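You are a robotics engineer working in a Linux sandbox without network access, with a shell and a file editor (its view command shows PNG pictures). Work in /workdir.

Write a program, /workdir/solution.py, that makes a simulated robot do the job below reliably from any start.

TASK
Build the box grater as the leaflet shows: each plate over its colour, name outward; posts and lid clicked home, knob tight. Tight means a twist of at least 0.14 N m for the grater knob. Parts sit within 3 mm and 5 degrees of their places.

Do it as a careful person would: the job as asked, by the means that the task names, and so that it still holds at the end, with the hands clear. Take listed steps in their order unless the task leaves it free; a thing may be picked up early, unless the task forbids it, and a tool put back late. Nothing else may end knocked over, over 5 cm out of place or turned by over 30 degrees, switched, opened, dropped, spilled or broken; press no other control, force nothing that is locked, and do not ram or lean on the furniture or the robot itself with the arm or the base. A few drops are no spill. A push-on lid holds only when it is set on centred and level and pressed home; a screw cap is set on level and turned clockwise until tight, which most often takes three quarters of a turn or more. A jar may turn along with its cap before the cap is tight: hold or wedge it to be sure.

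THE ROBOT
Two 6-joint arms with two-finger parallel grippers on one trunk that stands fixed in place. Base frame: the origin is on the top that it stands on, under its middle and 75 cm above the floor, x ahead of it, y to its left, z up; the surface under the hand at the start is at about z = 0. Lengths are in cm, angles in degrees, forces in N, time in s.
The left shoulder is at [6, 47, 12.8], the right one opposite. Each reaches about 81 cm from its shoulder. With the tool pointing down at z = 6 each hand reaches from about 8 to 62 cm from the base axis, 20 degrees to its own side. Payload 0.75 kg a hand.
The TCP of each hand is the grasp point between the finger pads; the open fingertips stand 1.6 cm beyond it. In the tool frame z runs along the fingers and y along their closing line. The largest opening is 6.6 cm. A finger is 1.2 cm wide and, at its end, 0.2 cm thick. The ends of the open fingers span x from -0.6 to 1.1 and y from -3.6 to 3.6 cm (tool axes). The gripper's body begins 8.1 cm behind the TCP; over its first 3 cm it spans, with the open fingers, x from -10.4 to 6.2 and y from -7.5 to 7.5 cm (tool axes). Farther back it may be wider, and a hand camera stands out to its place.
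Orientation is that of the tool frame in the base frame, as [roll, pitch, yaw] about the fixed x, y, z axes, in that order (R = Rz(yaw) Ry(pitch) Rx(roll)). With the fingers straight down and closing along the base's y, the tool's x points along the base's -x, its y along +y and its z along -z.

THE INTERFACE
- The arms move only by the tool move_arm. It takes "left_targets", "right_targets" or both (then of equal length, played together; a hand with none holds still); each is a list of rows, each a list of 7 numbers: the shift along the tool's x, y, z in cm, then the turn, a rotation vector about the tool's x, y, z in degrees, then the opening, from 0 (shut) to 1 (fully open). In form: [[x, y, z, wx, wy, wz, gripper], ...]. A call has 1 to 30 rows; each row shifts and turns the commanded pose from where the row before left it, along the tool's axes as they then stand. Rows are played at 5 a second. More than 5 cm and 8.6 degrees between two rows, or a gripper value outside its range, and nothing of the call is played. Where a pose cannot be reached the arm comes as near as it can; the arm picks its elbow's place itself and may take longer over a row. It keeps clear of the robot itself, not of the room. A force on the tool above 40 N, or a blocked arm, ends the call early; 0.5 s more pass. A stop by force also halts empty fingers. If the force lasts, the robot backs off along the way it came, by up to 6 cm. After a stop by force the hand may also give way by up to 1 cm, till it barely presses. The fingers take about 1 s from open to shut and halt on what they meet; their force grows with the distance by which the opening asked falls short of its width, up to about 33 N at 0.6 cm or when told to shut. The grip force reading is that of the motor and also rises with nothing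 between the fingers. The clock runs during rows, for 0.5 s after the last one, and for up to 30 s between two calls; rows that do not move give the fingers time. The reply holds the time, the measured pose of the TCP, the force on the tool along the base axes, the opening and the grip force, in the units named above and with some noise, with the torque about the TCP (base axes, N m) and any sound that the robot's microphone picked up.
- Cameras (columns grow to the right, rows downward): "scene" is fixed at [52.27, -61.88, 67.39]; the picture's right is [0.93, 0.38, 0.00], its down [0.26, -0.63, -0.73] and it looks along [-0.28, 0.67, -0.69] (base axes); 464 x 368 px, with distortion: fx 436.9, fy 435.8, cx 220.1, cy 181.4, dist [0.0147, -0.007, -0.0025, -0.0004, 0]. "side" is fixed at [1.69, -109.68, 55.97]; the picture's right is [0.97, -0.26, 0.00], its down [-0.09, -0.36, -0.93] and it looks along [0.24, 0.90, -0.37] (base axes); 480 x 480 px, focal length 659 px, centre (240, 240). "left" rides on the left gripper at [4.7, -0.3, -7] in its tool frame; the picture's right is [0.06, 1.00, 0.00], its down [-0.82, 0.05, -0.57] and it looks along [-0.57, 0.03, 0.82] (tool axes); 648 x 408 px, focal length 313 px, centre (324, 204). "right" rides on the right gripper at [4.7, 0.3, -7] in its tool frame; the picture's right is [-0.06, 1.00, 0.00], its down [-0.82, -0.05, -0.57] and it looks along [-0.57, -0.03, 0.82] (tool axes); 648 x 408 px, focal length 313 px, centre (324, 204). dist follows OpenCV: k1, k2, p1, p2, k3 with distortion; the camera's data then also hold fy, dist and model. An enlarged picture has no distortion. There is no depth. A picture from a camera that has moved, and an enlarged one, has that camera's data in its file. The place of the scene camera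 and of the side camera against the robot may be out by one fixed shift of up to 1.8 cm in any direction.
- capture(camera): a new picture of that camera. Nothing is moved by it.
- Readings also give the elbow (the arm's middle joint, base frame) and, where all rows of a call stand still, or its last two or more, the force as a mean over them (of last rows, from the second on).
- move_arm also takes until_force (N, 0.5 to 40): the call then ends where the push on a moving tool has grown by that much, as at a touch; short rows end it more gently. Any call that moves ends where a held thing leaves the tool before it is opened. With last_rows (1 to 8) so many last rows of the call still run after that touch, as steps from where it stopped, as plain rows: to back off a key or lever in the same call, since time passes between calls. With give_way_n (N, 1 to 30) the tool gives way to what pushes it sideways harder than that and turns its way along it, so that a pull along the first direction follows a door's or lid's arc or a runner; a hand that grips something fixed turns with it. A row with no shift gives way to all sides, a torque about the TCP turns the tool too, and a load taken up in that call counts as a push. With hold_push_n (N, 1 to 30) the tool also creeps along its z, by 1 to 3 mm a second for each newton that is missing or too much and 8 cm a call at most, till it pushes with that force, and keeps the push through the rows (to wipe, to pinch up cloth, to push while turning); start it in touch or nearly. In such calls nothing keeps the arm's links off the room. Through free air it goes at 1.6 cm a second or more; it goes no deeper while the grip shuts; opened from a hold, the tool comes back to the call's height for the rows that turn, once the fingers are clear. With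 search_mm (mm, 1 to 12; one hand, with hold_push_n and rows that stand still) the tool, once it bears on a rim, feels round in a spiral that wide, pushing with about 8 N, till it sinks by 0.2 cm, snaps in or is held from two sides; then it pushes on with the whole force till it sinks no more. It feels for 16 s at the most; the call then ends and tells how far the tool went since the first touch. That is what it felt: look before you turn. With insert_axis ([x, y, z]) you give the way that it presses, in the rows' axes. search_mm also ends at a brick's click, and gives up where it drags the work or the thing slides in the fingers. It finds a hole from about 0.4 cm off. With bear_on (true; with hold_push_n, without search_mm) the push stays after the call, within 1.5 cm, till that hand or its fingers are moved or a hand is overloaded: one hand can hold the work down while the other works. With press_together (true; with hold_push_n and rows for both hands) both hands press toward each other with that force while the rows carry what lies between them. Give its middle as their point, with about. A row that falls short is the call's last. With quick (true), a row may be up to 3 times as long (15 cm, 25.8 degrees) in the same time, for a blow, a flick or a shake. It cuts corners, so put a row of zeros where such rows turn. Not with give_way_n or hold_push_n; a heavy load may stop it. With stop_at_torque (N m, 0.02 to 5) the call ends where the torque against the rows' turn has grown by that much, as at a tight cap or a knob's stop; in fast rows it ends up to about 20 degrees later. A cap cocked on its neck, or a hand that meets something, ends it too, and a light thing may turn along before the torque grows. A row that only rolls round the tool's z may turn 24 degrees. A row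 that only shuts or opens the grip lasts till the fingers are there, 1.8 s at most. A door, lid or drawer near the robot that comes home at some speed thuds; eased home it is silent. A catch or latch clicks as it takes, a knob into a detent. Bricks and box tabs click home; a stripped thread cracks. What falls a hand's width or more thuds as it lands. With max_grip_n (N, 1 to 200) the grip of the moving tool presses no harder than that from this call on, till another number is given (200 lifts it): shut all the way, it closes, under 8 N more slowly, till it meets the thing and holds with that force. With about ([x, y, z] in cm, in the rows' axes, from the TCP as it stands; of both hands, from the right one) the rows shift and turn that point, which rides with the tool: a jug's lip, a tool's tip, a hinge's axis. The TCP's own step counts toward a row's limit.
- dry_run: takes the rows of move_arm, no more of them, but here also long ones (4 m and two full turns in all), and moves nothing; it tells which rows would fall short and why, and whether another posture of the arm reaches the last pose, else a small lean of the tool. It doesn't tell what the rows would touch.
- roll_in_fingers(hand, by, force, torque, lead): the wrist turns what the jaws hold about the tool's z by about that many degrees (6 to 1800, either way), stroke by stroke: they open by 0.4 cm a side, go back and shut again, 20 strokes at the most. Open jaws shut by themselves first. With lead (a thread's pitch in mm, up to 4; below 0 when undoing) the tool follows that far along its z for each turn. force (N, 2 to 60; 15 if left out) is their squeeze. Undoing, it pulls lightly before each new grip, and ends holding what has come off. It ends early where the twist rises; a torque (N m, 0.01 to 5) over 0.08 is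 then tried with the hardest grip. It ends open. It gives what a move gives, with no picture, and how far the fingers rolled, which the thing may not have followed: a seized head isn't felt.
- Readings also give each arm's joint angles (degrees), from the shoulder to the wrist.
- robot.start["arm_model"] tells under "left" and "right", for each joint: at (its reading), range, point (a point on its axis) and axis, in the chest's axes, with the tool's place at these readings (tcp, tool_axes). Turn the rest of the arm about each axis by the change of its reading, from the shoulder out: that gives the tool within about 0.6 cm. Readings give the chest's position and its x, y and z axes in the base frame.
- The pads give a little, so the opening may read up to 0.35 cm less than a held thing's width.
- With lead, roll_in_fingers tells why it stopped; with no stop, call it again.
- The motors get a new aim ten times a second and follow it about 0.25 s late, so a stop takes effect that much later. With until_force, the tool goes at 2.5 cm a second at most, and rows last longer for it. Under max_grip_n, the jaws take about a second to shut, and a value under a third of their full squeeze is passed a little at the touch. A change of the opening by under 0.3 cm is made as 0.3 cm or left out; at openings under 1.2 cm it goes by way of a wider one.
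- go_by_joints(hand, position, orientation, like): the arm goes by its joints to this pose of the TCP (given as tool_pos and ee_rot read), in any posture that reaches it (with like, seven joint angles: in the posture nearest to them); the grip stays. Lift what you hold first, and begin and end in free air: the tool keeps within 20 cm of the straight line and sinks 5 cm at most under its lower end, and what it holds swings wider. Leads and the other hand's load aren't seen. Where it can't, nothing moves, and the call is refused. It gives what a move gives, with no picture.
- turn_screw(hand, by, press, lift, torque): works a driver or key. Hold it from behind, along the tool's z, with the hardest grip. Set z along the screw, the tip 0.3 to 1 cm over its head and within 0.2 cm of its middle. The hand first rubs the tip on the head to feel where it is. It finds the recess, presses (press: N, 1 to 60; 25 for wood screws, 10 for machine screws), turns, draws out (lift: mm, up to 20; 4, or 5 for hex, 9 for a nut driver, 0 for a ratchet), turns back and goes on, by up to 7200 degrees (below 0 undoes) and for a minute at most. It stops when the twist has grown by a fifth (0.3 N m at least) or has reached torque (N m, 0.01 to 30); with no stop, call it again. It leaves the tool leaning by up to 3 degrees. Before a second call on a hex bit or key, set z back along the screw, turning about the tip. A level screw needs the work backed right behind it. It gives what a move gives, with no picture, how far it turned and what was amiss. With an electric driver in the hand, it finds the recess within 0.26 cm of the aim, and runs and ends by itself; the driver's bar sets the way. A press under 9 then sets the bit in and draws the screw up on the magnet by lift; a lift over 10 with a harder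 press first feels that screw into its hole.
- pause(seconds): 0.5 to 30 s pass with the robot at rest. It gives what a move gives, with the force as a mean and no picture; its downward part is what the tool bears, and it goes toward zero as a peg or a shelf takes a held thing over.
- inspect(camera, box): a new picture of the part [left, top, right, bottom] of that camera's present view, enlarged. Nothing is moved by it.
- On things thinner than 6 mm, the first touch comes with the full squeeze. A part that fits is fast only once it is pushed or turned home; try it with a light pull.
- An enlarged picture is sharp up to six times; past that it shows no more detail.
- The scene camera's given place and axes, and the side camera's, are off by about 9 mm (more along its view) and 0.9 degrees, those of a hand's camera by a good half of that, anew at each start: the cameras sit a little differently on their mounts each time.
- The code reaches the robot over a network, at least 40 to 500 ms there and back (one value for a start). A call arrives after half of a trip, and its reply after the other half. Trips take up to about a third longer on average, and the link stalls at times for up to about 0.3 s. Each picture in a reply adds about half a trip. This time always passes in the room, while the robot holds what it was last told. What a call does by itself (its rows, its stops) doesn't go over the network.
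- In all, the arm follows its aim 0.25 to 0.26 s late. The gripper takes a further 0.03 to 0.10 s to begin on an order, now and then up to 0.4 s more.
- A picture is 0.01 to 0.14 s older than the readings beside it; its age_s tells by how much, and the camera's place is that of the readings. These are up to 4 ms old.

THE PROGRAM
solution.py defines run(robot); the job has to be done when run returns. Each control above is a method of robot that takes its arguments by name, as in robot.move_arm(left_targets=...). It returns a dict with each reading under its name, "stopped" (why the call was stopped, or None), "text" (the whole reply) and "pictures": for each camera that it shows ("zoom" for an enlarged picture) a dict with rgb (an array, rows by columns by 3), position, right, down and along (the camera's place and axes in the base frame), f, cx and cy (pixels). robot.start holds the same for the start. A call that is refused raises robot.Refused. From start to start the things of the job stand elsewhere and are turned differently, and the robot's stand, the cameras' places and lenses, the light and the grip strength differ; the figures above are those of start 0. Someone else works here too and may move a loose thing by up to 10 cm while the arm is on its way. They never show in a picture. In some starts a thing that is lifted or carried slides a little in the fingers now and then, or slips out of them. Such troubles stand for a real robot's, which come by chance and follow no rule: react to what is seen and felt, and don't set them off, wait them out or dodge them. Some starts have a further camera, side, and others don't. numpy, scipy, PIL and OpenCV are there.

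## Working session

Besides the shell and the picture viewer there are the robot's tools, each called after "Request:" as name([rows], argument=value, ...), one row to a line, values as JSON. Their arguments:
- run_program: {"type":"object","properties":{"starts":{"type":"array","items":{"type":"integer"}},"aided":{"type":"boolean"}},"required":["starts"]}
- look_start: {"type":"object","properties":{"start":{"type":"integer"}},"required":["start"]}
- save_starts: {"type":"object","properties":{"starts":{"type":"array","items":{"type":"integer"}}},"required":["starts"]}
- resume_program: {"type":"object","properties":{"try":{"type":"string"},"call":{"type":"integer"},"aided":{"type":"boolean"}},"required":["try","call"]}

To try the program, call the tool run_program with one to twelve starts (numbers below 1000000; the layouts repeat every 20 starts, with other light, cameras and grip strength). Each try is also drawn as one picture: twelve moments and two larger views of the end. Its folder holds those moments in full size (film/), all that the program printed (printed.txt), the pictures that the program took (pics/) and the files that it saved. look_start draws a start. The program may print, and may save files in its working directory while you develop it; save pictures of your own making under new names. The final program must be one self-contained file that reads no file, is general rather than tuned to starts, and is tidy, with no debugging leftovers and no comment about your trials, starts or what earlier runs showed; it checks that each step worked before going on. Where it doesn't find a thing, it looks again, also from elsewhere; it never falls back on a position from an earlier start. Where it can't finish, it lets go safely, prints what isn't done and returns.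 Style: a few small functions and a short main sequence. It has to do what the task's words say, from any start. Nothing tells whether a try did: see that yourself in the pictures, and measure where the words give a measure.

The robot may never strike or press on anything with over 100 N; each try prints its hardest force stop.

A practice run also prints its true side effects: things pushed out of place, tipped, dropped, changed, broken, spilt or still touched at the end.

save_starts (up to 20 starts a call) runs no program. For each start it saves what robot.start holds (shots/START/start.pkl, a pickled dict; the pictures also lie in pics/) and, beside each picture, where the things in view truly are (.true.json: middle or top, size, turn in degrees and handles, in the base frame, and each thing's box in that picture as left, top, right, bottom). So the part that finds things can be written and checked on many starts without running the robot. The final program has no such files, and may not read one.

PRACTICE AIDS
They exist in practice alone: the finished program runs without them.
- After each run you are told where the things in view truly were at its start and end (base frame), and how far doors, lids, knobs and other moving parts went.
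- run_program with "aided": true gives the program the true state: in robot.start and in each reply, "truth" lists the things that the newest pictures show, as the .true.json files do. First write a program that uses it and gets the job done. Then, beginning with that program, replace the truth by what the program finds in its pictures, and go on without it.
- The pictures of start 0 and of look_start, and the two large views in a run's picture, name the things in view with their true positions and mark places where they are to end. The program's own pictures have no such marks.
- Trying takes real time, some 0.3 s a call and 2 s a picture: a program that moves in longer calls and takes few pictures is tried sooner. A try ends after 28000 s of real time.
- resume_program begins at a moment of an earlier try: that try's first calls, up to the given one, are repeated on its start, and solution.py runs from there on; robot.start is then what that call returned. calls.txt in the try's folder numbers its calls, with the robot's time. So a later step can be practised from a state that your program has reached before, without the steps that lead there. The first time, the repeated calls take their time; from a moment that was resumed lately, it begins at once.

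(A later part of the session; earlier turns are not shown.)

```bash
cd /workdir; cat dev/job.py dev/mot.py
```

```text
from mot import *
Z=np.zeros(3); DOWN=np.array([0,0,-1.]); I4=np.eye(4)
def flat(T,z=0): return spin(np.degrees(np.arctan2(T[1,0]-T[0,1],T[0,0]+T[1,1])),[*T[:2,3],z])
def refine(shape,views,T,cov,others=(),name='fit'):
    F=fit(shape,views,T,cov,others); print('    fit',name,untwist(inv(T)@F.T),round(F.share,2),F.n)
    for v in views: show(name,v,[(shape,F.T)],others)
    return F
def in_hand(arm,shape,H,sig):
    v=arm.snap(); T=v.C@inv(arm.mount); F=refine(shape,[v],T@H,doubt(sig,inv(H)),name='hand')
    return F._replace(T=inv(T)@F.T)
def sight_both(cell,arm,frame,B,shape,F,marks,plan):
    "the other hand looks at the held part over the frame: gives the frame's place and the part's pose in the hand"
    views=[cell.look(arm.mate,marks,*p,skip=('base',)) for p in plan]; P=arm.T@F.T
    for k,v in enumerate(views):
        G=refine(frame,[v],B,doubt([.3,.3,.1,.3,.3,1.5]),shape.at(P),'frame')
        if k==0: B=flat(G.T,B[2,3])
        v.C=B@inv(G.T)@v.C
    F=refine(shape,views,P,F.cov+doubt([.12,.12,.12,.4,.4,.4],inv(F.T)),frame.at(B),'held')
    return B,inv(arm.T)@F.T
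def leaning(S,u,gap,z,a): return S@pose(u*(.95-gap)+[0,0,z],rot([-u[1]*a,u[0]*a,0]))@pose(-u*.9)
WAYS=[np.array([x,y,0]) for y in (-1,1) for x in (1,-1)]
def seat_post(cell,arm,S,H):
    u=max(WAYS,key=lambda u:cell.ease(arm,[leaning(S,u,0,z,12)@inv(H) for z in (-.8,1)])); tip=apply(H,u*.9); print('  way',u)
    def at(gap,z,a): return leaning(S,u,gap,z,a)@inv(H)
    arm.settle(at(.3,.35,11),tip,.15,weigh=(1,1,.5))
    arm.guide([(at(.3,-.3,11),DOWN*1.5,4),(at(-.08,-.45,11),u*.7+DOWN,5),(at(0,-.7,3),u*.3+DOWN*1.5,5),(at(.05,-1.2,0),DOWN*3,4)],tip,rest=False)
    x=untwist(inv(S)@arm.T@H); print('  in',x)
    if x[2]>-.5: return False
    for f in (10,18,24,30):
        arm.guide([(lift(S,-1.7)@inv(H),DOWN*f,3)],H[:3,3],rest=False); print('  push',untwist(inv(S)@arm.T@H),arm.force); heard=arm.heard
        if heard: break
    arm.guide([(arm.T,Z,3)],tip); return heard
PLATE=Shape(rect(.57,3.22,12.97)+uprights(rect(.57,3.22,12.97),10.85)+[rect(.58,3.22,10.83)[i] for i in (1,3)]+uprights(rect(.18,3.93,12.9),0)+rect(.18,3.93,.02)
  +[e for y in (-3.6,3.6) for e in rect(.18,.33,12.95,0,y)],[block(.56,3.2,10.85,12.95),block(.17,3.92,.03,12.9)],piece=1.6)
POSTS=[pose([x,y,1.4]) for x,y in ((-4.5,-4.5),(4.5,-4.5),(-4.5,4.5),(4.5,4.5))]
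FRAME=join((BASE,I4),*[(POST,T) for T in POSTS])
def slot_plate(cell,arm,S,H):
    tip=H[:3,3]; at=lambda z:lift(S,z)@inv(H); where=lambda:untwist(inv(S)@arm.T@H)
    for k in range(2):
        arm.settle(at(.3),tip,.09,weigh=(1,1,.3))
        arm.guide([(at(-.1),Z,1),(at(-.8),Z,1)],tip,rest=False); print('  tap',where(),arm.force)
        if where()[2]<-.5: break
        arm.line(at(.8))
    else: return False
    for z in (-2,-4,-7,-10,-13):
        arm.guide([(at(z),Z,4)],tip,rest=False); print('  slide',where(),arm.force)
    arm.guide([(at(-14.6),DOWN*2,4)],tip,rest=False); print('  end',where(),arm.force)
    arm.guide([(arm.T,Z,2)],tip); return True
LID=Shape(rect(5.77,5.77,1.28)+rect(5.79,5.79,.02)+uprights(rect(5.78,5.78,1.28),0)+ring(1.17,3.1)+ring(1.3,2.97)+ring(1.3,1.32)+ring(.34,4.3,8),[block(5.75,5.75,.03,1.26)],[(1.3,1.3,2.95),(.4,3.1,4.25)],piece=2)
GRATER=join((FRAME,I4),*[(PLATE,spin(90*k)@pose([4.5,0,3])) for k in range(4)])

def cap_frame(cell,arm,S,H):
    tip=H[:3,3]; at=lambda z:lift(S,z)@inv(H); where=lambda:untwist(inv(S)@arm.T@H)
    for k in range(2):
        arm.settle(at(.3),tip,.08,weigh=(1,1,.3))
        arm.guide([(at(-.1),Z,1),(at(-.7),DOWN,1)],tip,rest=False); print('  tap',where(),arm.force)
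        if where()[2]<-.4: break
        arm.line(at(.8))
    else: return False
    for f in (6,12,18,24,30):
        arm.guide([(at(-.9),DOWN*f,3)],tip,rest=False); print('  push',where(),arm.force); heard=arm.heard
        if heard: break
    arm.guide([(arm.T,Z,3)],tip); return heard
KNOB=Shape(ring(1.3,.02)+ring(1.3,1.25)+ring(2.35,1.9,20)+ring(2.35,3.35,20)+ring(1.85,3.8,20)+ring(.55,0,8),[drum(1.85,2,3.78)],[(1.3,.03,1.25),(2.35,1.93,3.33)])
from vis import *
from scipy.optimize import least_squares
from scipy.spatial import ConvexHull
import time
def hull(P): return np.unique(ConvexHull(P).equations.round(6),axis=0)
class Trouble(Exception): pass
class NoWay(Trouble): pass
def between(A,B,n): 
    w=rvec(A[:3,:3].T@B[:3,:3]); return [pose(A[:3,3]+(B[:3,3]-A[:3,3])*f,A[:3,:3]@rot(w*f)) for f in np.arange(1,n+1)/n]
def lift(T,h,x=0,y=0): return pose([x,y,h])@T
def balls(side,q,gap=6.6):
    "spheres (x, y, z, radius) that cover the hand and the arm"
    T,el,w=fk(side,q,True); g=gap/2
    hand=[(0,s*(g+y),z,r) for s in (-1,1) for y,z,r in ((.3,.8,.9),(.7,-1,1.2),(1.2,-3.5,1.8),(1.4,-6.2,2.2))]
    hand+=[(x,y,-10.3,2.8) for x in (3.6,-.5) for y in (-5,0,5)]+[(-4.5,0,-10.5,3.2),(-7.8,0,-11,3.4),(4.7,0,-7.5,1.3),(0,0,-15,4.5),(0,0,-20,4.5)]
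    hand=np.array(hand); f=np.array([.2,.4,.6,.8,1])[:,None]
    return np.r_[np.c_[apply(T,hand[:,:3]),hand[:,3]],np.c_[w+(el-w)*f,[4]*5],np.c_[SH[side]+30*f*(rot([0,0,q[0]*(1 if side=='right' else -1)])@rot([0,q[1],0]))[:,2],[3.5]*5]]
def room(B,solids):
    P=np.concatenate(solids); return (np.maximum.reduceat(B[:,:3]@P[:,:3].T+P[:,3],np.cumsum([0]+[len(p) for p in solids[:-1]]),1)-B[:,3:]).min()
STIFF=np.array([1.3,4.28,4.06,1.09,1.6,.44]); DRAG=np.array([.3,.19,.18,.08,.07,.31])
def slope(f,q): return np.array([f(q+d)-f(q-d) for d in np.eye(6)*.05])*10*.573
def yielding(side,q,F,tip):
    "how far the motors' aims must lie beyond the joints to bear the arm and push with F"
    def work(q):
        T,el,w=fk(side,q,True); return 4.87*el[2]+8.03*w[2]+52.2*T[2,2]-6.3*T[2,0]+apply(T,tip)@F
    return slope(work,q)/STIFF
class Arm:
    def __init__(s,robot,side):
        s.robot=robot; s.side=side; s.zero=np.zeros(6); s.bias=np.zeros(6); s.jaw=1.; s.load=np.zeros((0,4)); s.push=np.zeros(3)
        s.mount=mount(robot.start,side); s.take(robot.start); s.aim=s.read; s.lost=True
    def take(s,r):
        s.r=r; s.read=ik(s.side,rd(r,s.side)); s.gap=r[s.side+'_opening']; s.force=np.array(r[s.side+'_force'])
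        x=[l for l in r['text'].split('\n') if not l.startswith(('left_','right_','chest','time','left joints','right joints'))]
        if x and r['time']: print('   !',x)
        s.heard='heard' in r['text']
        return r
    @property
    def q(s): return s.read+s.zero
    @property
    def T(s): return fk(s.side,s.q)
    @property
    def eye(s): return s.T@s.mount
    def body(s,q=None,gap=None):
        q=s.q if q is None else q
        return np.r_[balls(s.side,q,6.6*s.jaw if gap is None and s.jaw>.3 else gap or max(s.gap,.1)),np.c_[apply(fk(s.side,q),s.load[:,:3]),s.load[:,3]]]
    def solids(s):
        g=s.gap/2+.2; T=inv(s.T)
        S=[hull([(x,k*(g+y),z) for z,x0,x1,w in ((1.6,-.7,.8,.3),(-3,-1.5,1.8,1.8),(-6.5,-2,2.6,3.4)) for x in (x0,x1) for y in (0,w)]) for k in (-1,1)]
        S+=[block(3.3,7.5,-14,-8.3,.7),block(4.5,3,-14,-8.1,-6),block(4,4,-24,-12)]
        return [P@T for P in S]
    def sync(s):
        s.aim=s.read+yielding(s.side,s.read,np.zeros(3),np.zeros(3))+s.bias; T=fk(s.side,s.aim); s.lost=False
        s.take(s.robot.go_by_joints(hand=s.side,position=T[:3,3].tolist(),orientation=Rot.from_matrix(T[:3,:3]).as_euler('xyz',degrees=True).tolist()))
    def play(s,aims,**how):
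        "aims: joint angles for the motors, one set a row"
        P=[fk(s.side,u) for u in [s.aim]+list(aims)]; R=[]
        for A,B in zip(P,P[1:]): R+=rows(A,B,s.jaw,4.8,8.4)
        R=np.round(R,5).tolist()
        for i in range(0,len(R),30):
            r=s.take(s.robot.move_arm(**{s.side+'_targets':R[i:i+30]},**how))
            if r['stopped']: s.aim=s.read; s.lost=True; return r
        s.aim=aims[-1]
        return r
    def follow(s,Q,F=None,tip=(0,0,0),rest=True,learn=.25,**how):
        at=s.q; aims=[]; way=np.zeros(6)
        for k,q in enumerate(Q):
            way=np.sign(q-at)*(abs(q-at)>.04); at=np.where(way,q,at); sag=yielding(s.side,q,np.zeros(3) if F is None else F[k],tip)
            calm=q-s.zero+s.bias+sag; aims.append(calm+way*(DRAG+.46*abs(sag)))
        r=s.play(aims+[aims[-1]]*2+[calm]*rest,**how); s.push=np.zeros(3) if F is None else F[-1]
        if F is None and not r['stopped']: s.bias=s.bias+learn*np.clip(Q[-1]-s.q,-.5,.5)*abs(way)
        return r
    def guide(s,steps,tip=(0,0,0),**how):
        "steps: (pose, force at the tip, rows); the motors lead the joints so that the tool pushes with that force"
        Q=[]; F=[s.push]; A=s.T
        for T,f,n in steps:
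            Q+=[ik(s.side,P@pose(-np.array(tip))) for P in between(A@pose(tip),T@pose(tip),n)]; F+=list(np.linspace(F[-1],f,n+1)[1:]); A=T
        if any(q is None for q in Q): raise Trouble('out of reach')
        return s.follow(Q,F[1:],tip,**how)
    def line(s,T,step=1.5,**how):
        A=s.T; n=int(max(np.linalg.norm(T[:3,3]-A[:3,3])/step,np.linalg.norm(rvec(A[:3,:3].T@T[:3,:3]))/step/3))+1
        Q=[ik(s.side,P) for P in between(A,T,n)]
        if any(q is None for q in Q): raise Trouble('out of reach')
        return s.follow(Q,**how)
    def settle(s,T,tip=(0,0,0),tol=.12,tries=8,weigh=(1,1,1)):
        E=[]
        for i in range(tries):
            s.line(T); e=(apply(T,tip)-apply(s.T,tip))*weigh; E.append(np.linalg.norm(e))
            if E[-1]<tol: break
        0 and print('    settle',np.array(E),e)
    def grip(s,jaw,**how):
        s.jaw=jaw; return s.take(s.robot.move_arm(**{s.side+'_targets':[[0,0,0,0,0,0,jaw]]},**how))
    def snap(s,X=None,half=None):
        if X is None: p=s.robot.capture(camera=s.side)['pictures'][s.side]
        else:
            u=apply(inv(s.eye),X); u=u[:,:2]/np.maximum(u[:,2:],1)*313+[324,204]
            lo,hi=u.min(0)-half,u.max(0)+half; h=np.clip(max((hi-lo)/[648,408]),1/6,1)*np.array([324,204])
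            c=np.clip((lo+hi)/2,h,[648,408]-h); r=s.robot.inspect(camera=s.side,box=[int(x) for x in np.r_[c-h,c+h]]); p=r['pictures']['zoom']
        v=View(p); N=v.C@inv(s.mount0); v.q=ik(s.side,N); v.side=s.side; v.C=fk(s.side,v.q+s.zero)@s.mount; v.jaw=s.jaw; v.solids=s.solids()+s.mate.solids()
        return v
def slack_of(side,q):
    return -99 if q is None else min((q-LIM[:,0]).min(),(LIM[:,1]-q).min(),q[4]-8,q[2]-22,140-q[2],q[1]+45,(75.5-q[0])*2,q[0]+20)
class Cell:
    def __init__(s,robot):
        s.left,s.right=Arm(robot,'left'),Arm(robot,'right')
        for a in (s.left,s.right): a.mount0=a.mount.copy()
        s.left.mate,s.right.mate=s.right,s.left
        s.things={'table':[block(200,200,-50,0)],'trunk':[block(5,5,0,100,-1,0)],'walls':[block(200,20,0,200,0,78.5)]}
    def other(s,arm): return s.right if arm is s.left else s.left
    def clearance(s,arm,q,skip=(),gap=None,alone=False):
        B=arm.body(q,gap); d=room(B,[P for k,v in s.things.items() if k not in skip for P in v])
        if alone: return d
        o=arm.mate; key=(o.q.tobytes(),o.jaw,o.gap,len(o.load))
        if getattr(o,'key',0)!=key: o.key,o.spheres=key,o.body()
        O=o.spheres
        return min(d,(np.linalg.norm(B[:,None,:3]-O[:,:3],axis=2)-B[:,None,3]-O[:,3]).min()-1)
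    def route(s,arm,T,skip=()):
        a,b=arm.q,ik(arm.side,T)
        if slack_of(arm.side,b)<0: raise NoWay('out of reach')
        ca,cb=s.clearance(arm,a,skip),s.clearance(arm,b,skip)
        if cb<0: raise NoWay('no room there')
        rng=np.random.default_rng(1); A=arm.T
        def leg(p,q):
            n=int((np.abs(p-q)*[1,1,.8,.5,.5,.3]).max()/1.5)+1; return [p+(q-p)*i/n for i in range(1,n+1)]
        def free(Q,need):
            return all(s.clearance(arm,Q[i],skip)>=min(need,ca-.3+need*abs(Q[i]-a).max()/15,cb-.3+need*abs(Q[i]-b).max()/15) for i in rng.permutation(len(Q)))
        def away(P,q,need,k):
            for i in range(20):
                d=rng.normal(0,min(k/6,5),3)+[0,0,rng.uniform(0,min(3+k,18))]-P[:3,2]*rng.uniform(0,min(k/2,12))
                v=ik(arm.side,pose(P[:3,3]+d,rot(rng.normal(0,min(k/4,12),3))@P[:3,:3]))
                if slack_of(arm.side,v)>0 and free(leg(q,v),need): return v
            return q
        for need in (2,1,.4):
            U,V=[a],[b]
            for k in range(1,25):
                for u,v in [(u,V[-1]) for u in U]+[(U[-1],v) for v in V[:-1]]:
                    if free(leg(u,v),need): return leg(a,u)+leg(u,v)+leg(v,b)
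                U.append(away(A,a,need,2*k)); V.append(away(T,b,need,2*k))
        raise NoWay('no free way')
    def travel(s,arm,T,speed=3.5,skip=()):
        if arm.lost: arm.sync()
        a=arm.q; t0=time.process_time(); Q=s.route(arm,T,skip)
        if time.process_time()-t0>2: print('    slow route',round(time.process_time()-t0,1))
        Q=np.array([a]+Q); P=[fk(arm.side,q) for q in Q]
        d=np.r_[0,np.cumsum([max(np.linalg.norm(p[:3,3]-q[:3,3]),np.linalg.norm(rvec(p[:3,:3].T@q[:3,:3]))/2.2)+1e-6 for p,q in zip(P,P[1:])])]
        n=int(d[-1]/speed*1.25)+2; t=np.arange(1,n+1)/n; t=t-np.sin(2*np.pi*t)/(2*np.pi)*.25-0
        t=np.cumsum(np.minimum(1,np.minimum(np.arange(1,n+1),np.arange(n,0,-1))/3)); t/=t[-1]
        r=arm.follow(np.c_[tuple(np.interp(t*d[-1],d,c) for c in Q.T)])
        if r['stopped']: raise Trouble(r['stopped'])
    def vantage(s,arm,X,dist,yaw,tilt,row=120,need=2.5):
        best=None
        for dy in (0,-12,12,-25,25,-40,40):
            for dt in (0,10,-10,20):
                for dd in (0,4,-3,8):
                    T=view(arm.mount,X,dist+dd,yaw+dy,tilt+dt,row); q=ik(arm.side,T); cost=abs(dy)/12+abs(dt)/10+abs(dd)/3.5
                    if (best is None or cost<best[0]) and slack_of(arm.side,q)>4 and s.clearance(arm,q)>need: best=cost,T
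        if best is None: raise Trouble('no place to look from')
        return best[1]
    def look(s,arm,X,yaw,tilt,dist,skip=(),row=105,need=1.8,margin=15):
        X=np.atleast_2d(X); c=X.mean(0); screens=[P for k,v in s.things.items() if k not in skip for P in v]+arm.mate.solids()
        tries=sorted((abs(dy)/15+abs(dt)/12+abs(dd)/4,dy,dt,dd) for dy in range(-60,61,10) for dt in (-20,-10,0,10,20) for dd in (-4,0,3,6,10)); good=[]
        for cost,dy,dt,dd in tries:
            if good and cost>min(good)[0]+1: break
            T=view(arm.mount,c,dist+dd,yaw+dy,tilt+dt,row); q=ik(arm.side,T)
            if slack_of(arm.side,q)>3 and s.clearance(arm,q)>need: good.append((cost+12*hidden(X,(T@arm.mount)[:3,3],screens,.1).mean(),len(good),T,(dy,dt,dd)))
        for cost,_,T,d in sorted(good)[:4]:
            try: s.travel(arm,T)
            except NoWay: continue
            0 and print('    look',arm.side,d,round(cost,1)); return arm.snap(X,margin)
        raise NoWay('no place to look from')
    def ease(s,arm,poses,skip=(),gap=None):
        Q=[ik(arm.side,T) for T in poses]; slack=min(slack_of(arm.side,q) for q in Q)
        if slack<0: return slack
        load,arm.load=arm.load,np.zeros((0,4)); c=min(s.clearance(arm,q,skip,gap,True) for q in Q); arm.load=load
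        return min(slack/8,c,2)
    def park(s,arm):
        sg=1 if arm is s.left else -1
        s.travel(arm,pose([33,sg*31,27],down(180-sg*25,10)))
def corners(hx,hy,z0,z1): return patch([-hx,hx],[-hy,hy],[z0,z1])
def calibrate(cell,sights,B):
    arms=[cell.left,cell.right]
    def miss(x):
        out=[x[:24]/np.tile([1,.4,.4,2,2,3,.4,.4,.4,.4,.4,.4],2)]
        for side,q,M,W in sights:
            k=12*(side=='right'); a=arms[k//12]
            out.append(W@untwist(inv(fk(side,q+x[k:k+6])@a.mount0@twist(x[k+6:k+12])@M)@spin(x[26],[*x[24:26],0])))
        return np.concatenate(out)
    r=least_squares(miss,np.r_[np.zeros(24),B[:2,3],rvec(B[:3,:3])[2]],loss='soft_l1',f_scale=2); x=r.x
    for k,a in zip((0,12),arms): a.zero=x[k:k+6]; a.mount=a.mount0@twist(x[k+6:k+12])
    print('cal',x[:12],x[12:24],x[24:],np.abs(r.fun[24:]).reshape(-1,6).max(1))
    return spin(x[26],[*x[24:26],0])
def sight(v,B):
    F=fit(BASE,[v],B,doubt([.4,.4,.8,3.5,3.5,3.5],pose([0,0,3])))
    F=fit(BASE,[v],F.T,doubt([.2,.2,.4,2,2,2],pose([0,0,3])),rounds=(.6,.1,0))
    return F,(v.side,v.q,inv(v.C)@F.T,np.linalg.cholesky(inv(F.cov+doubt([.03,.03,.03,.06,.06,.06]))).T)
_n=[0]
def show(name,v,items=(),others=()):
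    _n[0]+=1; cv2.imwrite(f'dbg{_n[0]:03d}_{name}.jpg',overlay(v,items,others),[1,92]); v2=object.__new__(View); v2.__dict__={k:x for k,x in v.__dict__.items() if k!='img'}
    pickle.dump((v2,[T for s,T in items]),open(f'dbg{_n[0]:03d}_{name}.pkl','wb'))
def load(f):
    v,T=pickle.load(open(f,'rb')); v.img=np.sqrt(v.rgb.astype(np.float32)+4); return v,T
def state(cell,**k): pickle.dump(dict(k,things=cell.things,arms={a.side:{n:x for n,x in a.__dict__.items() if n not in('robot','r','mate')} for a in (cell.left,cell.right)}),open(k.get('name','state')+'.pkl','wb')); print('STATE',k.get('name'),'time',max(cell.left.r['time'],cell.right.r['time']))
def restore(robot,f):
    d=pickle.load(open(f,'rb')); cell=object.__new__(Cell); cell.things=d['things']
    for side,x in d['arms'].items():
        a=object.__new__(Arm); a.__dict__=x; a.robot=robot; a.r={'time':0}; a.__dict__.setdefault('push',np.zeros(3)); setattr(cell,side,a)
    cell.left.mate,cell.right.mate=cell.right,cell.left
    return cell,d
def survey(cell):
    L,R=cell.left,cell.right; cell.things['stuff']=[block(22,45,0,17,36,-5)]; cell.things['leaflet']=[block(20,60,0,27,70,0)]
    cell.park(L); sights=[]; B=None
    cell.travel(R,pose([25,-12,29],down(180,5))); v=R.snap(); B,sc=find_base(v,[29,-7],12); F,_=sight(v,B); B=spin(rvec(F.T[:3,:3])[2],[*F.T[:2,3],0]); show('first',v,[(BASE,F.T)]); print(sc,F.share,B[:3,3])
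    for arm,plan in ((R,[(170,0),(150,15),(225,25),(285,25),(310,5),(240,-5)]),(L,[(150,15),(110,40),(75,45),(40,20),(95,5)])):
        cell.park(cell.other(arm))
        for yaw,tilt in plan:
            try: cell.travel(arm,cell.vantage(arm,B[:3,3]+[0,0,3],31,yaw,tilt,105,2))
            except Trouble as e: print(e); continue
            v=arm.snap(apply(B,corners(6.6,6.6,0,3)),25)
            F,sg=sight(v,find_base(v,B[:3,3],4)[0]); show('cal',v,[(BASE,F.T)])
            if F.share>.8: sights.append(sg)
    cell.things['leaflet']=[np.r_[block(30,60,0,27,70,0),[[-.81,0,.59,.81*(B[0,3]+17.5)]]]]
    return calibrate(cell,sights,B)
def rep(a,tag): print(tag,'t',a.r['time'],'T',a.T[:3,3],'F',a.force,'gap',a.gap,'gf',a.r.get(a.side+'_gripper_force'))
def brief(r): print([l for l in r['text'].split('\n') if not l.startswith(('left_','right_','chest','time','left joints','right joints'))])
```

```bash
cd /workdir; cat dev/t9.py dev/tab.py; python3 dev/tab.py; ls runs; cat solution.py
```

```text
from job import *
import json,sys
cell,d=restore(None,'/workdir/runs/027_start1/s3.pkl'); L,R=cell.left,cell.right; L.zero=R.zero=np.zeros(6)
def layout(n):
    th={}
    for c in ('scene','side','left','right'):
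        try:
            for t in json.load(open(f'/workdir/shots/{n}/pics/000_{c}.true.json'))['things']: th[t['name']+(str(t['centre']) if 'post' in t['name'] else '')]=t
        except FileNotFoundError: pass
    return th
NAME=dict(blue='fine',yellow='zest',red='coarse',orange='medium')
if __name__=='__main__':
  for n in (1,2,9,13,17,19,6):
    th=layout(n); t=th['grater base']; B=spin(t['yaw']+90,[*t['centre'][:2],0])
    PL={c:spin(th[NAME[c]+' grating plate']['yaw']-90,[*th[NAME[c]+' grating plate']['centre'][:2],.8]) for c in NAME}
    cell.things['base']=[P@inv(B) for P in [block(6.6,6.6,0,3)]+[block(.9,.9,0,17.4,x,y) for x in (-4.5,4.5) for y in (-4.5,4.5)]]
    cell.things['leaflet']=[np.r_[block(30,60,0,27,70,0),[[-.81,0,.59,.81*(B[0,3]+17.5)]]]]; cell.things.pop('posts',0); [cell.things.pop(k,0) for k in ('plates','lid','knob')]
    for c in NAME: cell.things[c]=[block(.6,3.95,0,13)@inv(PL[c])]
    print('==',n,B[:2,3])
    for c in ('blue','orange','yellow','red'):
        k=SIDES.index(c); S=B@spin(90*k)@pose([4.5,0,3]); out=[]
        for arm in (R,L):
          for yaw in (90,270):
            e=[]
            for tilt in range(-50,61,10):
                G=pose([0,0,12.2],down(yaw,tilt))
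                e.append(min(cell.ease(arm,[PL[c]@G,lift(PL[c],3)@G],(c,),3),cell.ease(arm,[S@G,lift(S,7)@G,lift(S,15.5)@G],(c,),3)))
            if max(e)>.15: out.append((arm.side[0],yaw,[(t,round(float(x),1)) for t,x in zip(range(-50,61,10),e) if x>.15]))
        print(c,out); cell.things[c]=[block(.6,3.95,0,13)@inv(S)]
import json,glob,pickle
for s in range(20):
    T={}
    for f in glob.glob(f'shots/{s}/pics/*.true.json'):
        for t in json.load(open(f))['things']:
            T[(t['name'],tuple(t['centre']))]=t
    d=pickle.load(open(f'shots/{s}/start.pkl','rb'))
    print('==',s,list(d['pictures']),d['left_tool_pos'],d['right_tool_pos'],d['arm_model']['left']['point'][0],d['chest position'])
    print('  ',' | '.join(f"{t['name'].replace('grater ','').replace(' grating plate','').replace('grooved ','')} {t['centre']} y{t.get('yaw')} t{t.get('tilt')}" for k,t in sorted(T.items()) if 'post' not in k[0] ))
== 0 ['scene', 'right', 'left', 'side'] [34.97, 4.21, 22.0] [30.35, -18.16, 26.93] [6.0, 47.0, -4.8] [-0.0, -0.0, 12.77]
   coarse [37.2, -29.6, 7.3] y-90.0 t3 | fine [43.2, -29.6, 7.3] y-90.0 t3 | base [31.0, -12.0, 1.5] y-90.0 t0 | frame board [35.2, 8.6, 1.4] y-89.0 t0 | knob [35.6, 26.7, 1.9] y64.0 t0 | leaflet [61.0, -13.1, 13.3] y-91.0 t0 | lid [31.6, 9.8, 3.0] y-3.0 t0 | plate board [34.5, -33.6, 1.4] y-90.0 t0 | medium [25.2, -29.6, 7.3] y-90.0 t3 | zest [31.2, -29.6, 7.3] y-90.0 t3
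== 1 ['scene', 'right', 'left', 'side'] [34.1, 8.8, 22.05] [36.55, -20.05, 22.18] [6.0, 47.0, -4.8] [0.01, -0.0, 12.82]
   checked towel [64.1, 35.4, 1.9] yNone tNone | coarse [38.5, -30.5, 7.3] y-92.0 t3 | fine [44.5, -30.8, 7.3] y-92.0 t3 | base [31.0, -12.0, 1.5] y-90.0 t0 | frame board [34.5, 9.6, 1.4] y-90.0 t0 | knob [43.7, 29.5, 1.9] y-2.0 t0 | leaflet [61.6, -14.1, 13.3] y-89.0 t0 | lid [31.3, 15.0, 3.0] y-171.0 t0 | plate board [35.6, -34.4, 1.4] y-92.0 t0 | medium [26.5, -30.0, 7.3] y-92.0 t3 | zest [32.5, -30.3, 7.3] y-92.0 t3
== 2 ['scene', 'right', 'left', 'side'] [33.24, 11.85, 22.1] [31.86, -15.1, 22.18] [6.0, 47.0, -4.8] [0.0, -0.01, 12.8]
   checked towel [59.1, 40.4, 1.9] yNone tNone | coarse [32.6, -26.5, 7.3] y-87.0 t3 | fine [38.5, -26.2, 7.3] y-87.0 t3 | base [26.0, -7.0, 1.5] y-90.0 t0 | frame board [29.5, 14.6, 1.4] y-90.0 t0 | knob [11.6, 32.8, 1.9] y-150.0 t180 | leaflet [56.5, -4.1, 13.3] y-89.0 t0 | lid [24.5, 10.6, 3.0] y-90.0 t0 | plate board [30.1, -30.6, 1.4] y-87.0 t0 | medium [20.6, -27.2, 7.3] y-87.0 t3 | zest [26.6, -26.8, 7.3] y-87.0 t3
== 3 ['scene', 'right', 'left', 'side'] [33.47, 11.12, 22.02] [31.09, -16.62, 22.22] [6.0, 47.0, -4.8] [0.01, -0.01, 12.81]
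   coarse [39.7, -25.8, 7.3] y-90.0 t3 | fine [45.7, -25.9, 7.3] y-90.0 t3 | base [31.0, -7.0, 1.5] y-90.0 t0 | frame board [34.5, 14.6, 1.4] y-90.0 t0 | knob [42.9, 33.5, 1.9] y43.0 t0 | leaflet [61.6, -9.2, 13.3] y-89.0 t0 | lid [29.5, 10.6, 3.0] y-90.0 t0 | plate board [36.9, -29.8, 1.4] y-90.0 t0 | medium [27.7, -25.8, 7.3] y-90.0 t3 | zest [33.7, -25.8, 7.3] y-90.0 t3
== 4 ['scene', 'right', 'left', 'side'] [33.98, 9.37, 22.04] [37.94, -22.89, 22.17] [6.0, 47.0, -4.8] [0.01, 0.01, 12.8]
   coarse [37.9, -26.2, 7.3] y-93.0 t3 | fine [43.9, -26.4, 7.3] y-93.0 t3 | base [31.8, -5.8, 1.5] y-88.0 t0 | frame board [34.3, 14.7, 1.4] y-89.0 t0 | knob [40.4, 34.8, 1.9] y104.0 t180 | leaflet [61.7, -10.6, 13.3] y-92.0 t0 | lid [29.3, 10.6, 3.0] y-89.0 t0 | plate board [35.0, -30.0, 1.4] y-93.0 t0 | medium [25.9, -25.6, 7.3] y-93.0 t3 | zest [31.9, -25.9, 7.3] y-93.0 t3
== 5 ['scene', 'right', 'left', 'side'] [32.84, 12.96, 22.11] [31.4, -15.91, 22.14] [6.0, 47.0, -4.8] [-0.01, 0.0, 12.8]
   coarse [37.2, -24.6, 7.3] y-90.0 t3 | fine [43.2, -24.6, 7.3] y-90.0 t3 | base [31.0, -7.0, 1.5] y-90.0 t0 | frame board [33.5, 13.9, 1.4] y-88.0 t0 | knob [43.6, 34.0, 1.9] y34.0 t0 | leaflet [61.5, -1.4, 13.3] y-90.0 t0 | lid [28.3, 19.4, 3.0] y126.0 t0 | plate board [34.5, -28.6, 1.4] y-90.0 t0 | medium [25.2, -24.6, 7.3] y-90.0 t3 | zest [31.2, -24.6, 7.3] y-90.0 t3
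== 6 ['scene', 'right', 'left', 'side'] [32.05, 14.98, 26.0] [36.61, -19.87, 22.1] [6.0, 47.0, -4.8] [0.01, -0.0, 12.81]
   coarse [37.2, -24.6, 7.3] y-90.0 t3 | fine [43.2, -24.6, 7.3] y-90.0 t3 | base [33.4, -6.2, 1.5] y-89.0 t0 | frame board [35.1, 14.9, 1.4] y-90.0 t0 | knob [37.6, 26.3, 2.7] y-7.0 t0 | leaflet [63.1, -3.8, 13.3] y-90.0 t0 | lid [30.1, 10.9, 3.0] y-90.0 t0 | plate board [34.5, -28.6, 1.4] y-90.0 t0 | medium [25.2, -24.6, 7.3] y-90.0 t3 | zest [31.2, -24.6, 7.3] y-90.0 t3
== 7 ['scene', 'right', 'left', 'side'] [32.94, 12.81, 25.65] [36.06, -21.08, 22.22] [6.0, 47.0, -4.8] [-0.01, 0.01, 12.79]
   coarse [37.3, -25.6, 7.3] y-89.0 t3 | fine [43.3, -25.4, 7.3] y-89.0 t3 | base [31.0, -7.0, 1.5] y-90.0 t0 | frame board [34.5, 14.6, 1.4] y-90.0 t0 | knob [26.5, 30.7, 1.9] y-87.0 t0 | leaflet [62.2, -16.9, 13.3] y-87.0 t0 | lid [29.5, 10.6, 3.0] y-90.0 t0 | plate board [34.7, -29.6, 1.4] y-89.0 t0 | medium [25.3, -25.8, 7.3] y-89.0 t3 | zest [31.3, -25.7, 7.3] y-89.0 t3
== 8 ['scene', 'right', 'left', 'side'] [34.02, 9.32, 22.08] [32.51, -26.24, 27.04] [6.0, 47.0, -4.8] [-0.0, 0.0, 12.81]
   checked towel [64.1, 35.4, 1.9] yNone tNone | coarse [39.1, -31.0, 7.3] y-90.0 t3 | fine [45.1, -31.0, 7.3] y-90.0 t3 | base [31.0, -12.0, 1.5] y-90.0 t0 | frame board [33.3, 8.8, 1.4] y-91.0 t0 | knob [44.4, 28.2, 1.9] y-26.0 t0 | leaflet [62.0, -12.9, 13.3] y-89.0 t0 | lid [25.8, 22.0, 2.8] y-119.0 t4 | plate board [36.4, -35.0, 1.4] y-90.0 t0 | medium [27.1, -30.9, 7.3] y-90.0 t3 | zest [33.1, -31.0, 7.3] y-90.0 t3
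== 9 ['scene', 'right', 'left', 'side'] [28.51, 4.35, 26.51] [34.0, -24.3, 25.38] [6.0, 47.0, -4.8] [0.01, 0.01, 12.8]
   coarse [32.2, -29.6, 7.3] y-90.0 t3 | fine [38.2, -29.6, 7.3] y-90.0 t3 | base [26.0, -12.0, 1.5] y-90.0 t0 | frame board [27.6, 9.5, 1.4] y-94.0 t0 | knob [27.8, 15.5, 2.7] y-9.0 t0 | leaflet [56.6, -22.3, 13.3] y-93.0 t0 | lid [16.4, 17.5, 2.8] y-108.0 t6 | plate board [29.5, -33.6, 1.4] y-90.0 t0 | medium [20.2, -29.6, 7.3] y-90.0 t3 | zest [26.2, -29.6, 7.3] y-90.0 t3
== 10 ['scene', 'right', 'left', 'side'] [34.91, 4.86, 21.99] [31.01, -28.18, 32.94] [6.0, 47.0, -4.8] [0.01, -0.0, 12.8]
   checked towel [59.1, 35.4, 1.9] yNone tNone | coarse [32.5, -30.5, 7.3] y-87.0 t3 | fine [38.5, -30.2, 7.3] y-87.0 t3 | base [26.0, -12.0, 1.5] y-90.0 t0 | frame board [28.6, 9.5, 1.4] y-87.0 t0 | knob [28.6, 16.9, 2.7] y44.0 t0 | leaflet [56.2, -10.6, 13.3] y-92.0 t0 | lid [16.8, 21.2, 2.7] y-33.0 t4 | plate board [30.0, -34.6, 1.4] y-87.0 t0 | medium [20.5, -31.1, 7.3] y-87.0 t3 | zest [26.5, -30.8, 7.3] y-87.0 t3
== 11 ['scene', 'right', 'left', 'side'] [34.77, 5.91, 24.08] [29.25, -19.92, 27.68] [6.0, 47.0, -4.8] [0.02, 0.0, 12.78]
   coarse [38.7, -30.4, 7.3] y-93.0 t3 | fine [44.7, -30.7, 7.3] y-93.0 t3 | base [31.0, -12.0, 1.5] y-90.0 t0 | frame board [36.1, 8.8, 1.4] y-89.0 t0 | knob [37.5, 15.7, 2.7] y137.0 t0 | leaflet [61.8, -14.1, 13.3] y-93.0 t0 | lid [23.8, 12.8, 3.0] y66.0 t0 | plate board [35.8, -34.2, 1.4] y-93.0 t0 | medium [26.7, -29.8, 7.3] y-93.0 t3 | zest [32.7, -30.1, 7.3] y-93.0 t3
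== 12 ['scene', 'right', 'left', 'side'] [31.95, 14.97, 22.1] [32.72, -12.95, 22.1] [6.0, 47.0, -4.8] [0.01, -0.01, 12.79]
   coarse [37.6, -25.6, 7.3] y-89.0 t3 | fine [43.6, -25.5, 7.3] y-89.0 t3 | base [33.3, -6.3, 1.5] y-89.0 t0 | frame board [34.5, 14.6, 1.4] y-90.0 t0 | knob [31.1, 25.8, 2.7] y-151.0 t0 | leaflet [60.3, -1.5, 13.3] y-92.0 t0 | lid [32.6, 11.7, 3.0] y170.0 t0 | plate board [35.0, -29.6, 1.4] y-89.0 t0 | medium [25.6, -25.8, 7.3] y-89.0 t3 | zest [31.6, -25.7, 7.3] y-89.0 t3
== 13 ['scene', 'right', 'left', 'side'] [30.38, 18.1, 24.68] [27.2, -9.58, 27.98] [6.0, 47.0, -4.8] [-0.01, -0.03, 12.8]
   coarse [33.6, -20.8, 7.3] y-91.0 t3 | fine [39.6, -20.9, 7.3] y-91.0 t3 | base [26.2, -0.8, 1.5] y-91.0 t0 | frame board [29.5, 19.6, 1.4] y-90.0 t0 | knob [30.6, 38.8, 1.9] y17.0 t0 | leaflet [55.8, 3.0, 13.3] y-90.0 t0 | lid [24.5, 15.6, 3.0] y-90.0 t0 | plate board [30.8, -24.7, 1.4] y-91.0 t0 | medium [21.6, -20.6, 7.3] y-91.0 t3 | zest [27.6, -20.7, 7.3] y-91.0 t3
== 14 ['scene', 'right', 'left', 'side'] [28.65, 2.32, 21.99] [30.35, -18.09, 24.88] [6.0, 47.0, -4.8] [-0.01, -0.01, 12.81]
   coarse [33.5, -30.9, 7.3] y-90.0 t3 | fine [39.5, -30.9, 7.3] y-90.0 t3 | base [26.7, -11.5, 1.5] y-86.0 t0 | frame board [30.8, 9.7, 1.4] y-87.0 t0 | knob [30.1, 29.7, 1.9] y-163.0 t180 | leaflet [57.0, -11.5, 13.3] y-91.0 t0 | lid [21.4, 6.7, 3.0] y-170.0 t0 | plate board [30.8, -34.9, 1.4] y-90.0 t0 | medium [21.5, -30.9, 7.3] y-90.0 t3 | zest [27.5, -30.9, 7.3] y-90.0 t3
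== 15 ['scene', 'right', 'left', 'side'] [31.98, 14.99, 24.44] [32.6, -13.18, 22.13] [6.0, 47.0, -4.8] [0.01, 0.01, 12.81]
   coarse [38.3, -26.5, 7.3] y-88.0 t3 | fine [44.3, -26.2, 7.3] y-88.0 t3 | base [31.0, -7.0, 1.5] y-90.0 t0 | frame board [34.5, 14.6, 1.4] y-90.0 t0 | knob [28.1, 33.3, 1.9] y111.0 t0 | leaflet [62.0, -4.6, 13.3] y-87.0 t0 | lid [29.5, 10.6, 3.0] y-90.0 t0 | plate board [35.7, -30.6, 1.4] y-88.0 t0 | medium [26.3, -26.9, 7.3] y-88.0 t3 | zest [32.3, -26.7, 7.3] y-88.0 t3
== 16 ['scene', 'right', 'left', 'side'] [34.78, 5.74, 22.04] [28.74, -20.69, 30.01] [6.0, 47.0, -4.8] [0.01, 0.01, 12.81]
   checked towel [59.1, 35.4, 1.9] yNone tNone | coarse [33.1, -31.2, 7.3] y-88.0 t3 | fine [39.1, -30.9, 7.3] y-88.0 t3 | base [26.0, -12.0, 1.5] y-90.0 t0 | frame board [28.6, 9.1, 1.4] y-92.0 t0 | knob [18.9, 27.5, 1.9] y-25.0 t0 | leaflet [55.1, -18.0, 13.3] y-90.0 t0 | lid [23.4, 5.3, 3.0] y-92.0 t0 | plate board [30.5, -35.3, 1.4] y-88.0 t0 | medium [21.1, -31.7, 7.3] y-88.0 t3 | zest [27.1, -31.4, 7.3] y-88.0 t3
== 17 ['scene', 'right', 'left', 'side'] [36.93, 19.42, 22.09] [32.95, -12.5, 25.4] [6.0, 47.0, -4.8] [-0.01, -0.02, 12.79]
   checked towel [59.1, 45.4, 1.9] yNone tNone | coarse [34.3, -21.0, 7.3] y-92.0 t3 | fine [40.3, -21.3, 7.3] y-92.0 t3 | base [26.0, -2.0, 1.5] y-90.0 t0 | frame board [29.5, 19.6, 1.4] y-90.0 t0 | knob [19.3, 36.0, 1.9] y111.0 t0 | leaflet [56.9, -1.8, 13.3] y-90.0 t0 | lid [25.7, 19.0, 3.0] y-14.0 t0 | plate board [31.4, -24.9, 1.4] y-92.0 t0 | medium [22.3, -20.6, 7.3] y-92.0 t3 | zest [28.3, -20.8, 7.3] y-92.0 t3
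== 18 ['scene', 'right', 'left', 'side'] [34.18, 8.56, 22.04] [30.74, -17.33, 26.57] [6.0, 47.0, -4.8] [-0.0, -0.0, 12.79]
   checked towel [64.1, 35.4, 1.9] yNone tNone | coarse [37.5, -30.1, 7.3] y-88.0 t3 | fine [43.5, -29.9, 7.3] y-88.0 t3 | base [31.0, -12.0, 1.5] y-90.0 t0 | frame board [34.5, 9.6, 1.4] y-90.0 t0 | knob [39.8, 24.7, 1.9] y96.0 t0 | leaflet [61.5, -20.5, 13.3] y-91.0 t0 | lid [20.3, 7.1, 2.8] y-80.0 t6 | plate board [34.9, -34.2, 1.4] y-88.0 t0 | medium [25.5, -30.6, 7.3] y-88.0 t3 | zest [31.5, -30.3, 7.3] y-88.0 t3
== 19 ['scene', 'right', 'left', 'side'] [29.75, 19.28, 25.34] [33.38, -10.98, 22.04] [6.0, 47.0, -4.8] [-0.01, -0.01, 12.81]
   coarse [38.7, -20.4, 7.3] y-92.0 t3 | fine [44.7, -20.6, 7.3] y-92.0 t3 | base [31.0, -2.0, 1.5] y-90.0 t0 | frame board [34.5, 19.6, 1.4] y-90.0 t0 | knob [41.9, 39.2, 1.9] y23.0 t0 | leaflet [61.7, 5.0, 13.3] y-92.0 t0 | lid [29.6, 20.7, 3.0] y113.0 t0 | plate board [35.8, -24.3, 1.4] y-92.0 t0 | medium [26.7, -19.9, 7.3] y-92.0 t3 | zest [32.7, -20.1, 7.3] y-92.0 t3
002_start4
003_start4
004_start4
005_start4
006_start0
006_start2
006_start3
007_start1
008_start1
008_start8
009_start1
009_start8
010_start13
011_start1
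012_start1
013_start1
014_start1
015_start1
016_start1
017_start1
018_start0
018_start2
018_start3
019_start1
020_start1
021_start1
022_start1
023_start1
024_start1
025_start1
026_start1
027_start1
028_start1
029_start1
030_start1
031_start1
032_start1
033_start1
034_start1
035_start1
036_start1
037_start1
038_start1
import sys; sys.path.insert(0,'/workdir/dev')
from job import *
def run(robot):
    cell,d=restore(robot,'/workdir/runs/036_start1/s11.pkl'); L,R=cell.left,cell.right; B=d['B']; B2=d['B2']; G=d['G']; lid=d['lid']; kn=d['kn']
    def see(tag):
        v=L.snap(); G=fit(LID,[v],lid[0],doubt([.3,.3,.1,.3,.3,12])); lid[0]=G.T; K=fit(KNOB,[v],lift(G.T,kn[0]),doubt([.05,.05,.1,.5,.5,.01])); show(tag,v,[(LID,G.T),(KNOB,K.T)])
        kn[0]=untwist(inv(G.T)@K.T)[2]; print(tag,untwist(inv(B2)@G.T)[[0,1,5]],round(G.share,2),round(kn[0],2),round(K.share,2),R.T[:3,3],R.q[5])
    def roll(a,f=0,step=8):
        n=int(abs(a)/step)+1; q=q0.copy(); q[5]=R.q[5]; R.follow([q+[0,0,0,0,0,a*(i+1)/n] for i in range(n)],[DOWN*f]*n,rest=False,learn=0); return R.r['right_torque'][2]
    q0=R.q; R.grip(1); print('free',roll(-100),roll(10),roll(10)); R.grip(0)
    print('undo',[roll(-3,8) for k in range(10)]); see('c')
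    print('tight',[roll(5,8) for k in range(10)]); see('b')
    print('undo',[roll(-3,8) for k in range(12)]); see('c')
    print('tight',[roll(5,15) for k in range(14)]); see('d'); roll(0); R.grip(1); R.line(lift(R.T,6)); cell.park(L)
```

View /workdir/start0/pics/000_scene.png

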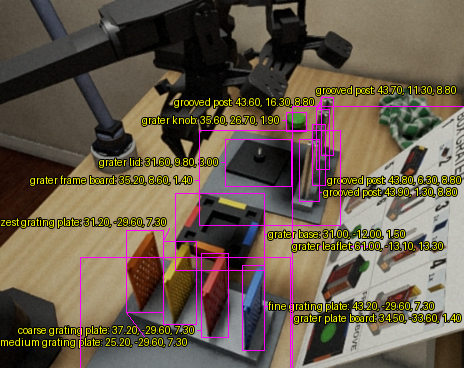

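```bash
cd /workdir; ls runs/031_start1 | head -30; ls runs/031_start1 | wc -l; for r in 027 028 029 030 031 032 033 034 035 036 037; do echo "== $r"; ls runs/${r}_start1/*.py 2>/dev/null; tail -3 runs/${r}_start1/calls.txt | cut -c1-200; done; cat dev/vis.py | sed -n 85,121p
```

```text
calls.txt
dbg001_lid.jpg
dbg001_lid.pkl
dbg002_lid.jpg
dbg002_lid.pkl
dbg003_hand.jpg
dbg003_hand.pkl
dbg004_under.jpg
dbg004_under.pkl
dbg005_under.jpg
dbg005_under.pkl
dbg006_u.jpg
dbg006_u.pkl
dbg007_under.jpg
dbg007_under.pkl
film
film.png
pics
printed.txt
s6.pkl
solution.py
21
== 027
runs/027_start1/solution.py
144 327.1 s move_arm
145 328.7 s move_arm
146 330.9 s move_arm
== 028
runs/028_start1/solution.py
182 411.6 s move_arm
183 412.8 s move_arm
184 414.0 s move_arm
== 029
runs/029_start1/solution.py
296 613.0 s inspect
297 618.5 s move_arm
298 618.8 s inspect
== 030
runs/030_start1/solution.py
262 591.7 s move_arm
263 596.3 s move_arm
264 600.6 s move_arm
== 031
runs/031_start1/solution.py
285 640.0 s capture
286 642.6 s move_arm
287 642.9 s inspect
== 032
runs/032_start1/solution.py
296 663.8 s move_arm
297 667.5 s move_arm
298 667.7 s inspect
== 033
runs/033_start1/solution.py
312 697.8 s inspect
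313 704.3 s move_arm
314 704.6 s inspect
== 034
runs/034_start1/solution.py
331 731.8 s move_arm
332 732.1 s inspect
333 737.5 s move_arm
== 035
runs/035_start1/solution.py
345 817.9 s inspect
346 873.0 s roll_in_fingers
347 873.3 s inspect
== 036
runs/036_start1/solution.py
444 999.5 s move_arm
445 1001.9 s move_arm
446 1002.2 s inspect
== 037
runs/037_start1/solution.py
451 1009.0 s move_arm
452 1013.4 s move_arm
453 1015.2 s move_arm
            W=p.sum(2)/s**2/2; post=inv(np.einsum('mi,ij,ik->mjk',W,J,J,optimize=True)+info)
            D=np.einsum('mjk,mk->mj',post,((p*at).sum(2)/s**2/2)@J-info@x)
        best=score(D,np.hypot(sig*1.5,wide*.05)).argmax(); x=untwist(twist(x)@twist(D[best])); post=post[best]
        share=(agree(D[best:best+1],sig*1.5).max(2)>.2).mean()
    return Fit(T@twist(x),post,share,n)
from collections import namedtuple
Fit=namedtuple('Fit','T cov share n')
def sweep(v,marks,poses):
    "the pose at which the marks (points with a map of their look) agree best"
    P=np.array(poses); total=0
    for X,m in marks:
        u=v.px(np.einsum('pij,nj->pni',P[:,:3,:3],X)+P[:,None,:3,3]); total=total+(look(m,u)*v.inside(u)).mean(1)
    k=total.argmax(); return P[k],total[k]/len(marks)
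def grid(c,r,step,yaws):
    o=np.arange(-r,r+.01,step); R=[rot([0,0,a]) for a in yaws]; return [pose(np.add(c,(x,y,0)),q) for x in o for y in o for q in R]
def patch(xs,ys,zs): return np.stack(np.meshgrid(xs,ys,zs),-1).reshape(-1,3).astype(float)
HUES={'blue':(216,20,.42),'yellow':(52,10,.5),'red':(358,14,.4),'orange':(26,10,.62),'green':(105,28,.45)}
SIDES=['blue','yellow','red','orange']
BASE=Shape(rect(6.6,6.6,2.95)+rect(3.02,3.02,2.95)+fourfold(rect(.94,.94,2.95,4.5,4.5)+[rect(.65,2.8,3.02,5.96)[i] for i in (0,2,3)]
   +[((6.6,y,2.9),(6.6,y,.4)) for y in (-2.8,2.8,6.58)]),[block(6.58,6.58,0,2.95)],piece=2)
def find_base(v,c,r=8,yaws=range(-12,13,6)):
    dark=np.clip(1.6-cv2.GaussianBlur(v.rgb,(0,0),1).max(2)/100,0,1)
    marks=[(apply(spin(90*k),patch([5.6,6.3],[-2,0,2],[3])),cv2.GaussianBlur(v.hue(*HUES[n]),(0,0),3)) for k,n in enumerate(SIDES)]
    marks+=[(patch([-5.5,-3.5,3.5,5.5],[-5.5,-3.5,3.5,5.5],[3]),dark),(np.concatenate([apply(spin(90*k),patch([4.2],[-2,0,2],[3])) for k in range(4)]),dark)]
    return sweep(v,marks,grid([c[0],c[1],0],r,.5,yaws))
def overlay(v,items,others=()):
    im=np.ascontiguousarray(v.rgb[...,::-1])
    for k,(shape,T) in enumerate(items):
        for a,b in v.px(apply(T,seen(shape,v,T,others)))*16 if len(seen(shape,v,T,others)) else []:
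            cv2.line(im,tuple(a.astype(int)),tuple(b.astype(int)),[(255,0,255),(255,255,0),(0,255,0)][min(k,2)],1,cv2.LINE_AA,4)
    return im

def join(*parts):
    S=object.__new__(Shape); S.E=np.concatenate([apply(T,s.E) for s,T in parts]); S.solids=[P for s,T in parts for P in s.at(T)]; S.drums=(); return S
_rib=[(.9,-.3,16),(.5,-.3,16),(.5,.3,16),(.9,.3,16),(.9,.9,16),(.3,.9,16)]
POST=Shape(fourfold([((.88,.88,0),(.88,.88,16)),((.9,.3,1.6),(.9,.3,16)),((.9,-.3,1.6),(.9,-.3,16)),((.88,-.88,.04),(.88,.88,.04))]+list(zip(_rib,_rib[1:]))),
   [block(.5,.5,0,16),block(.87,.87,.05,1.6)]+[block(.28,.28,0,16,x,y) for x in (-.59,.59) for y in (-.59,.59)],piece=1.6)
```

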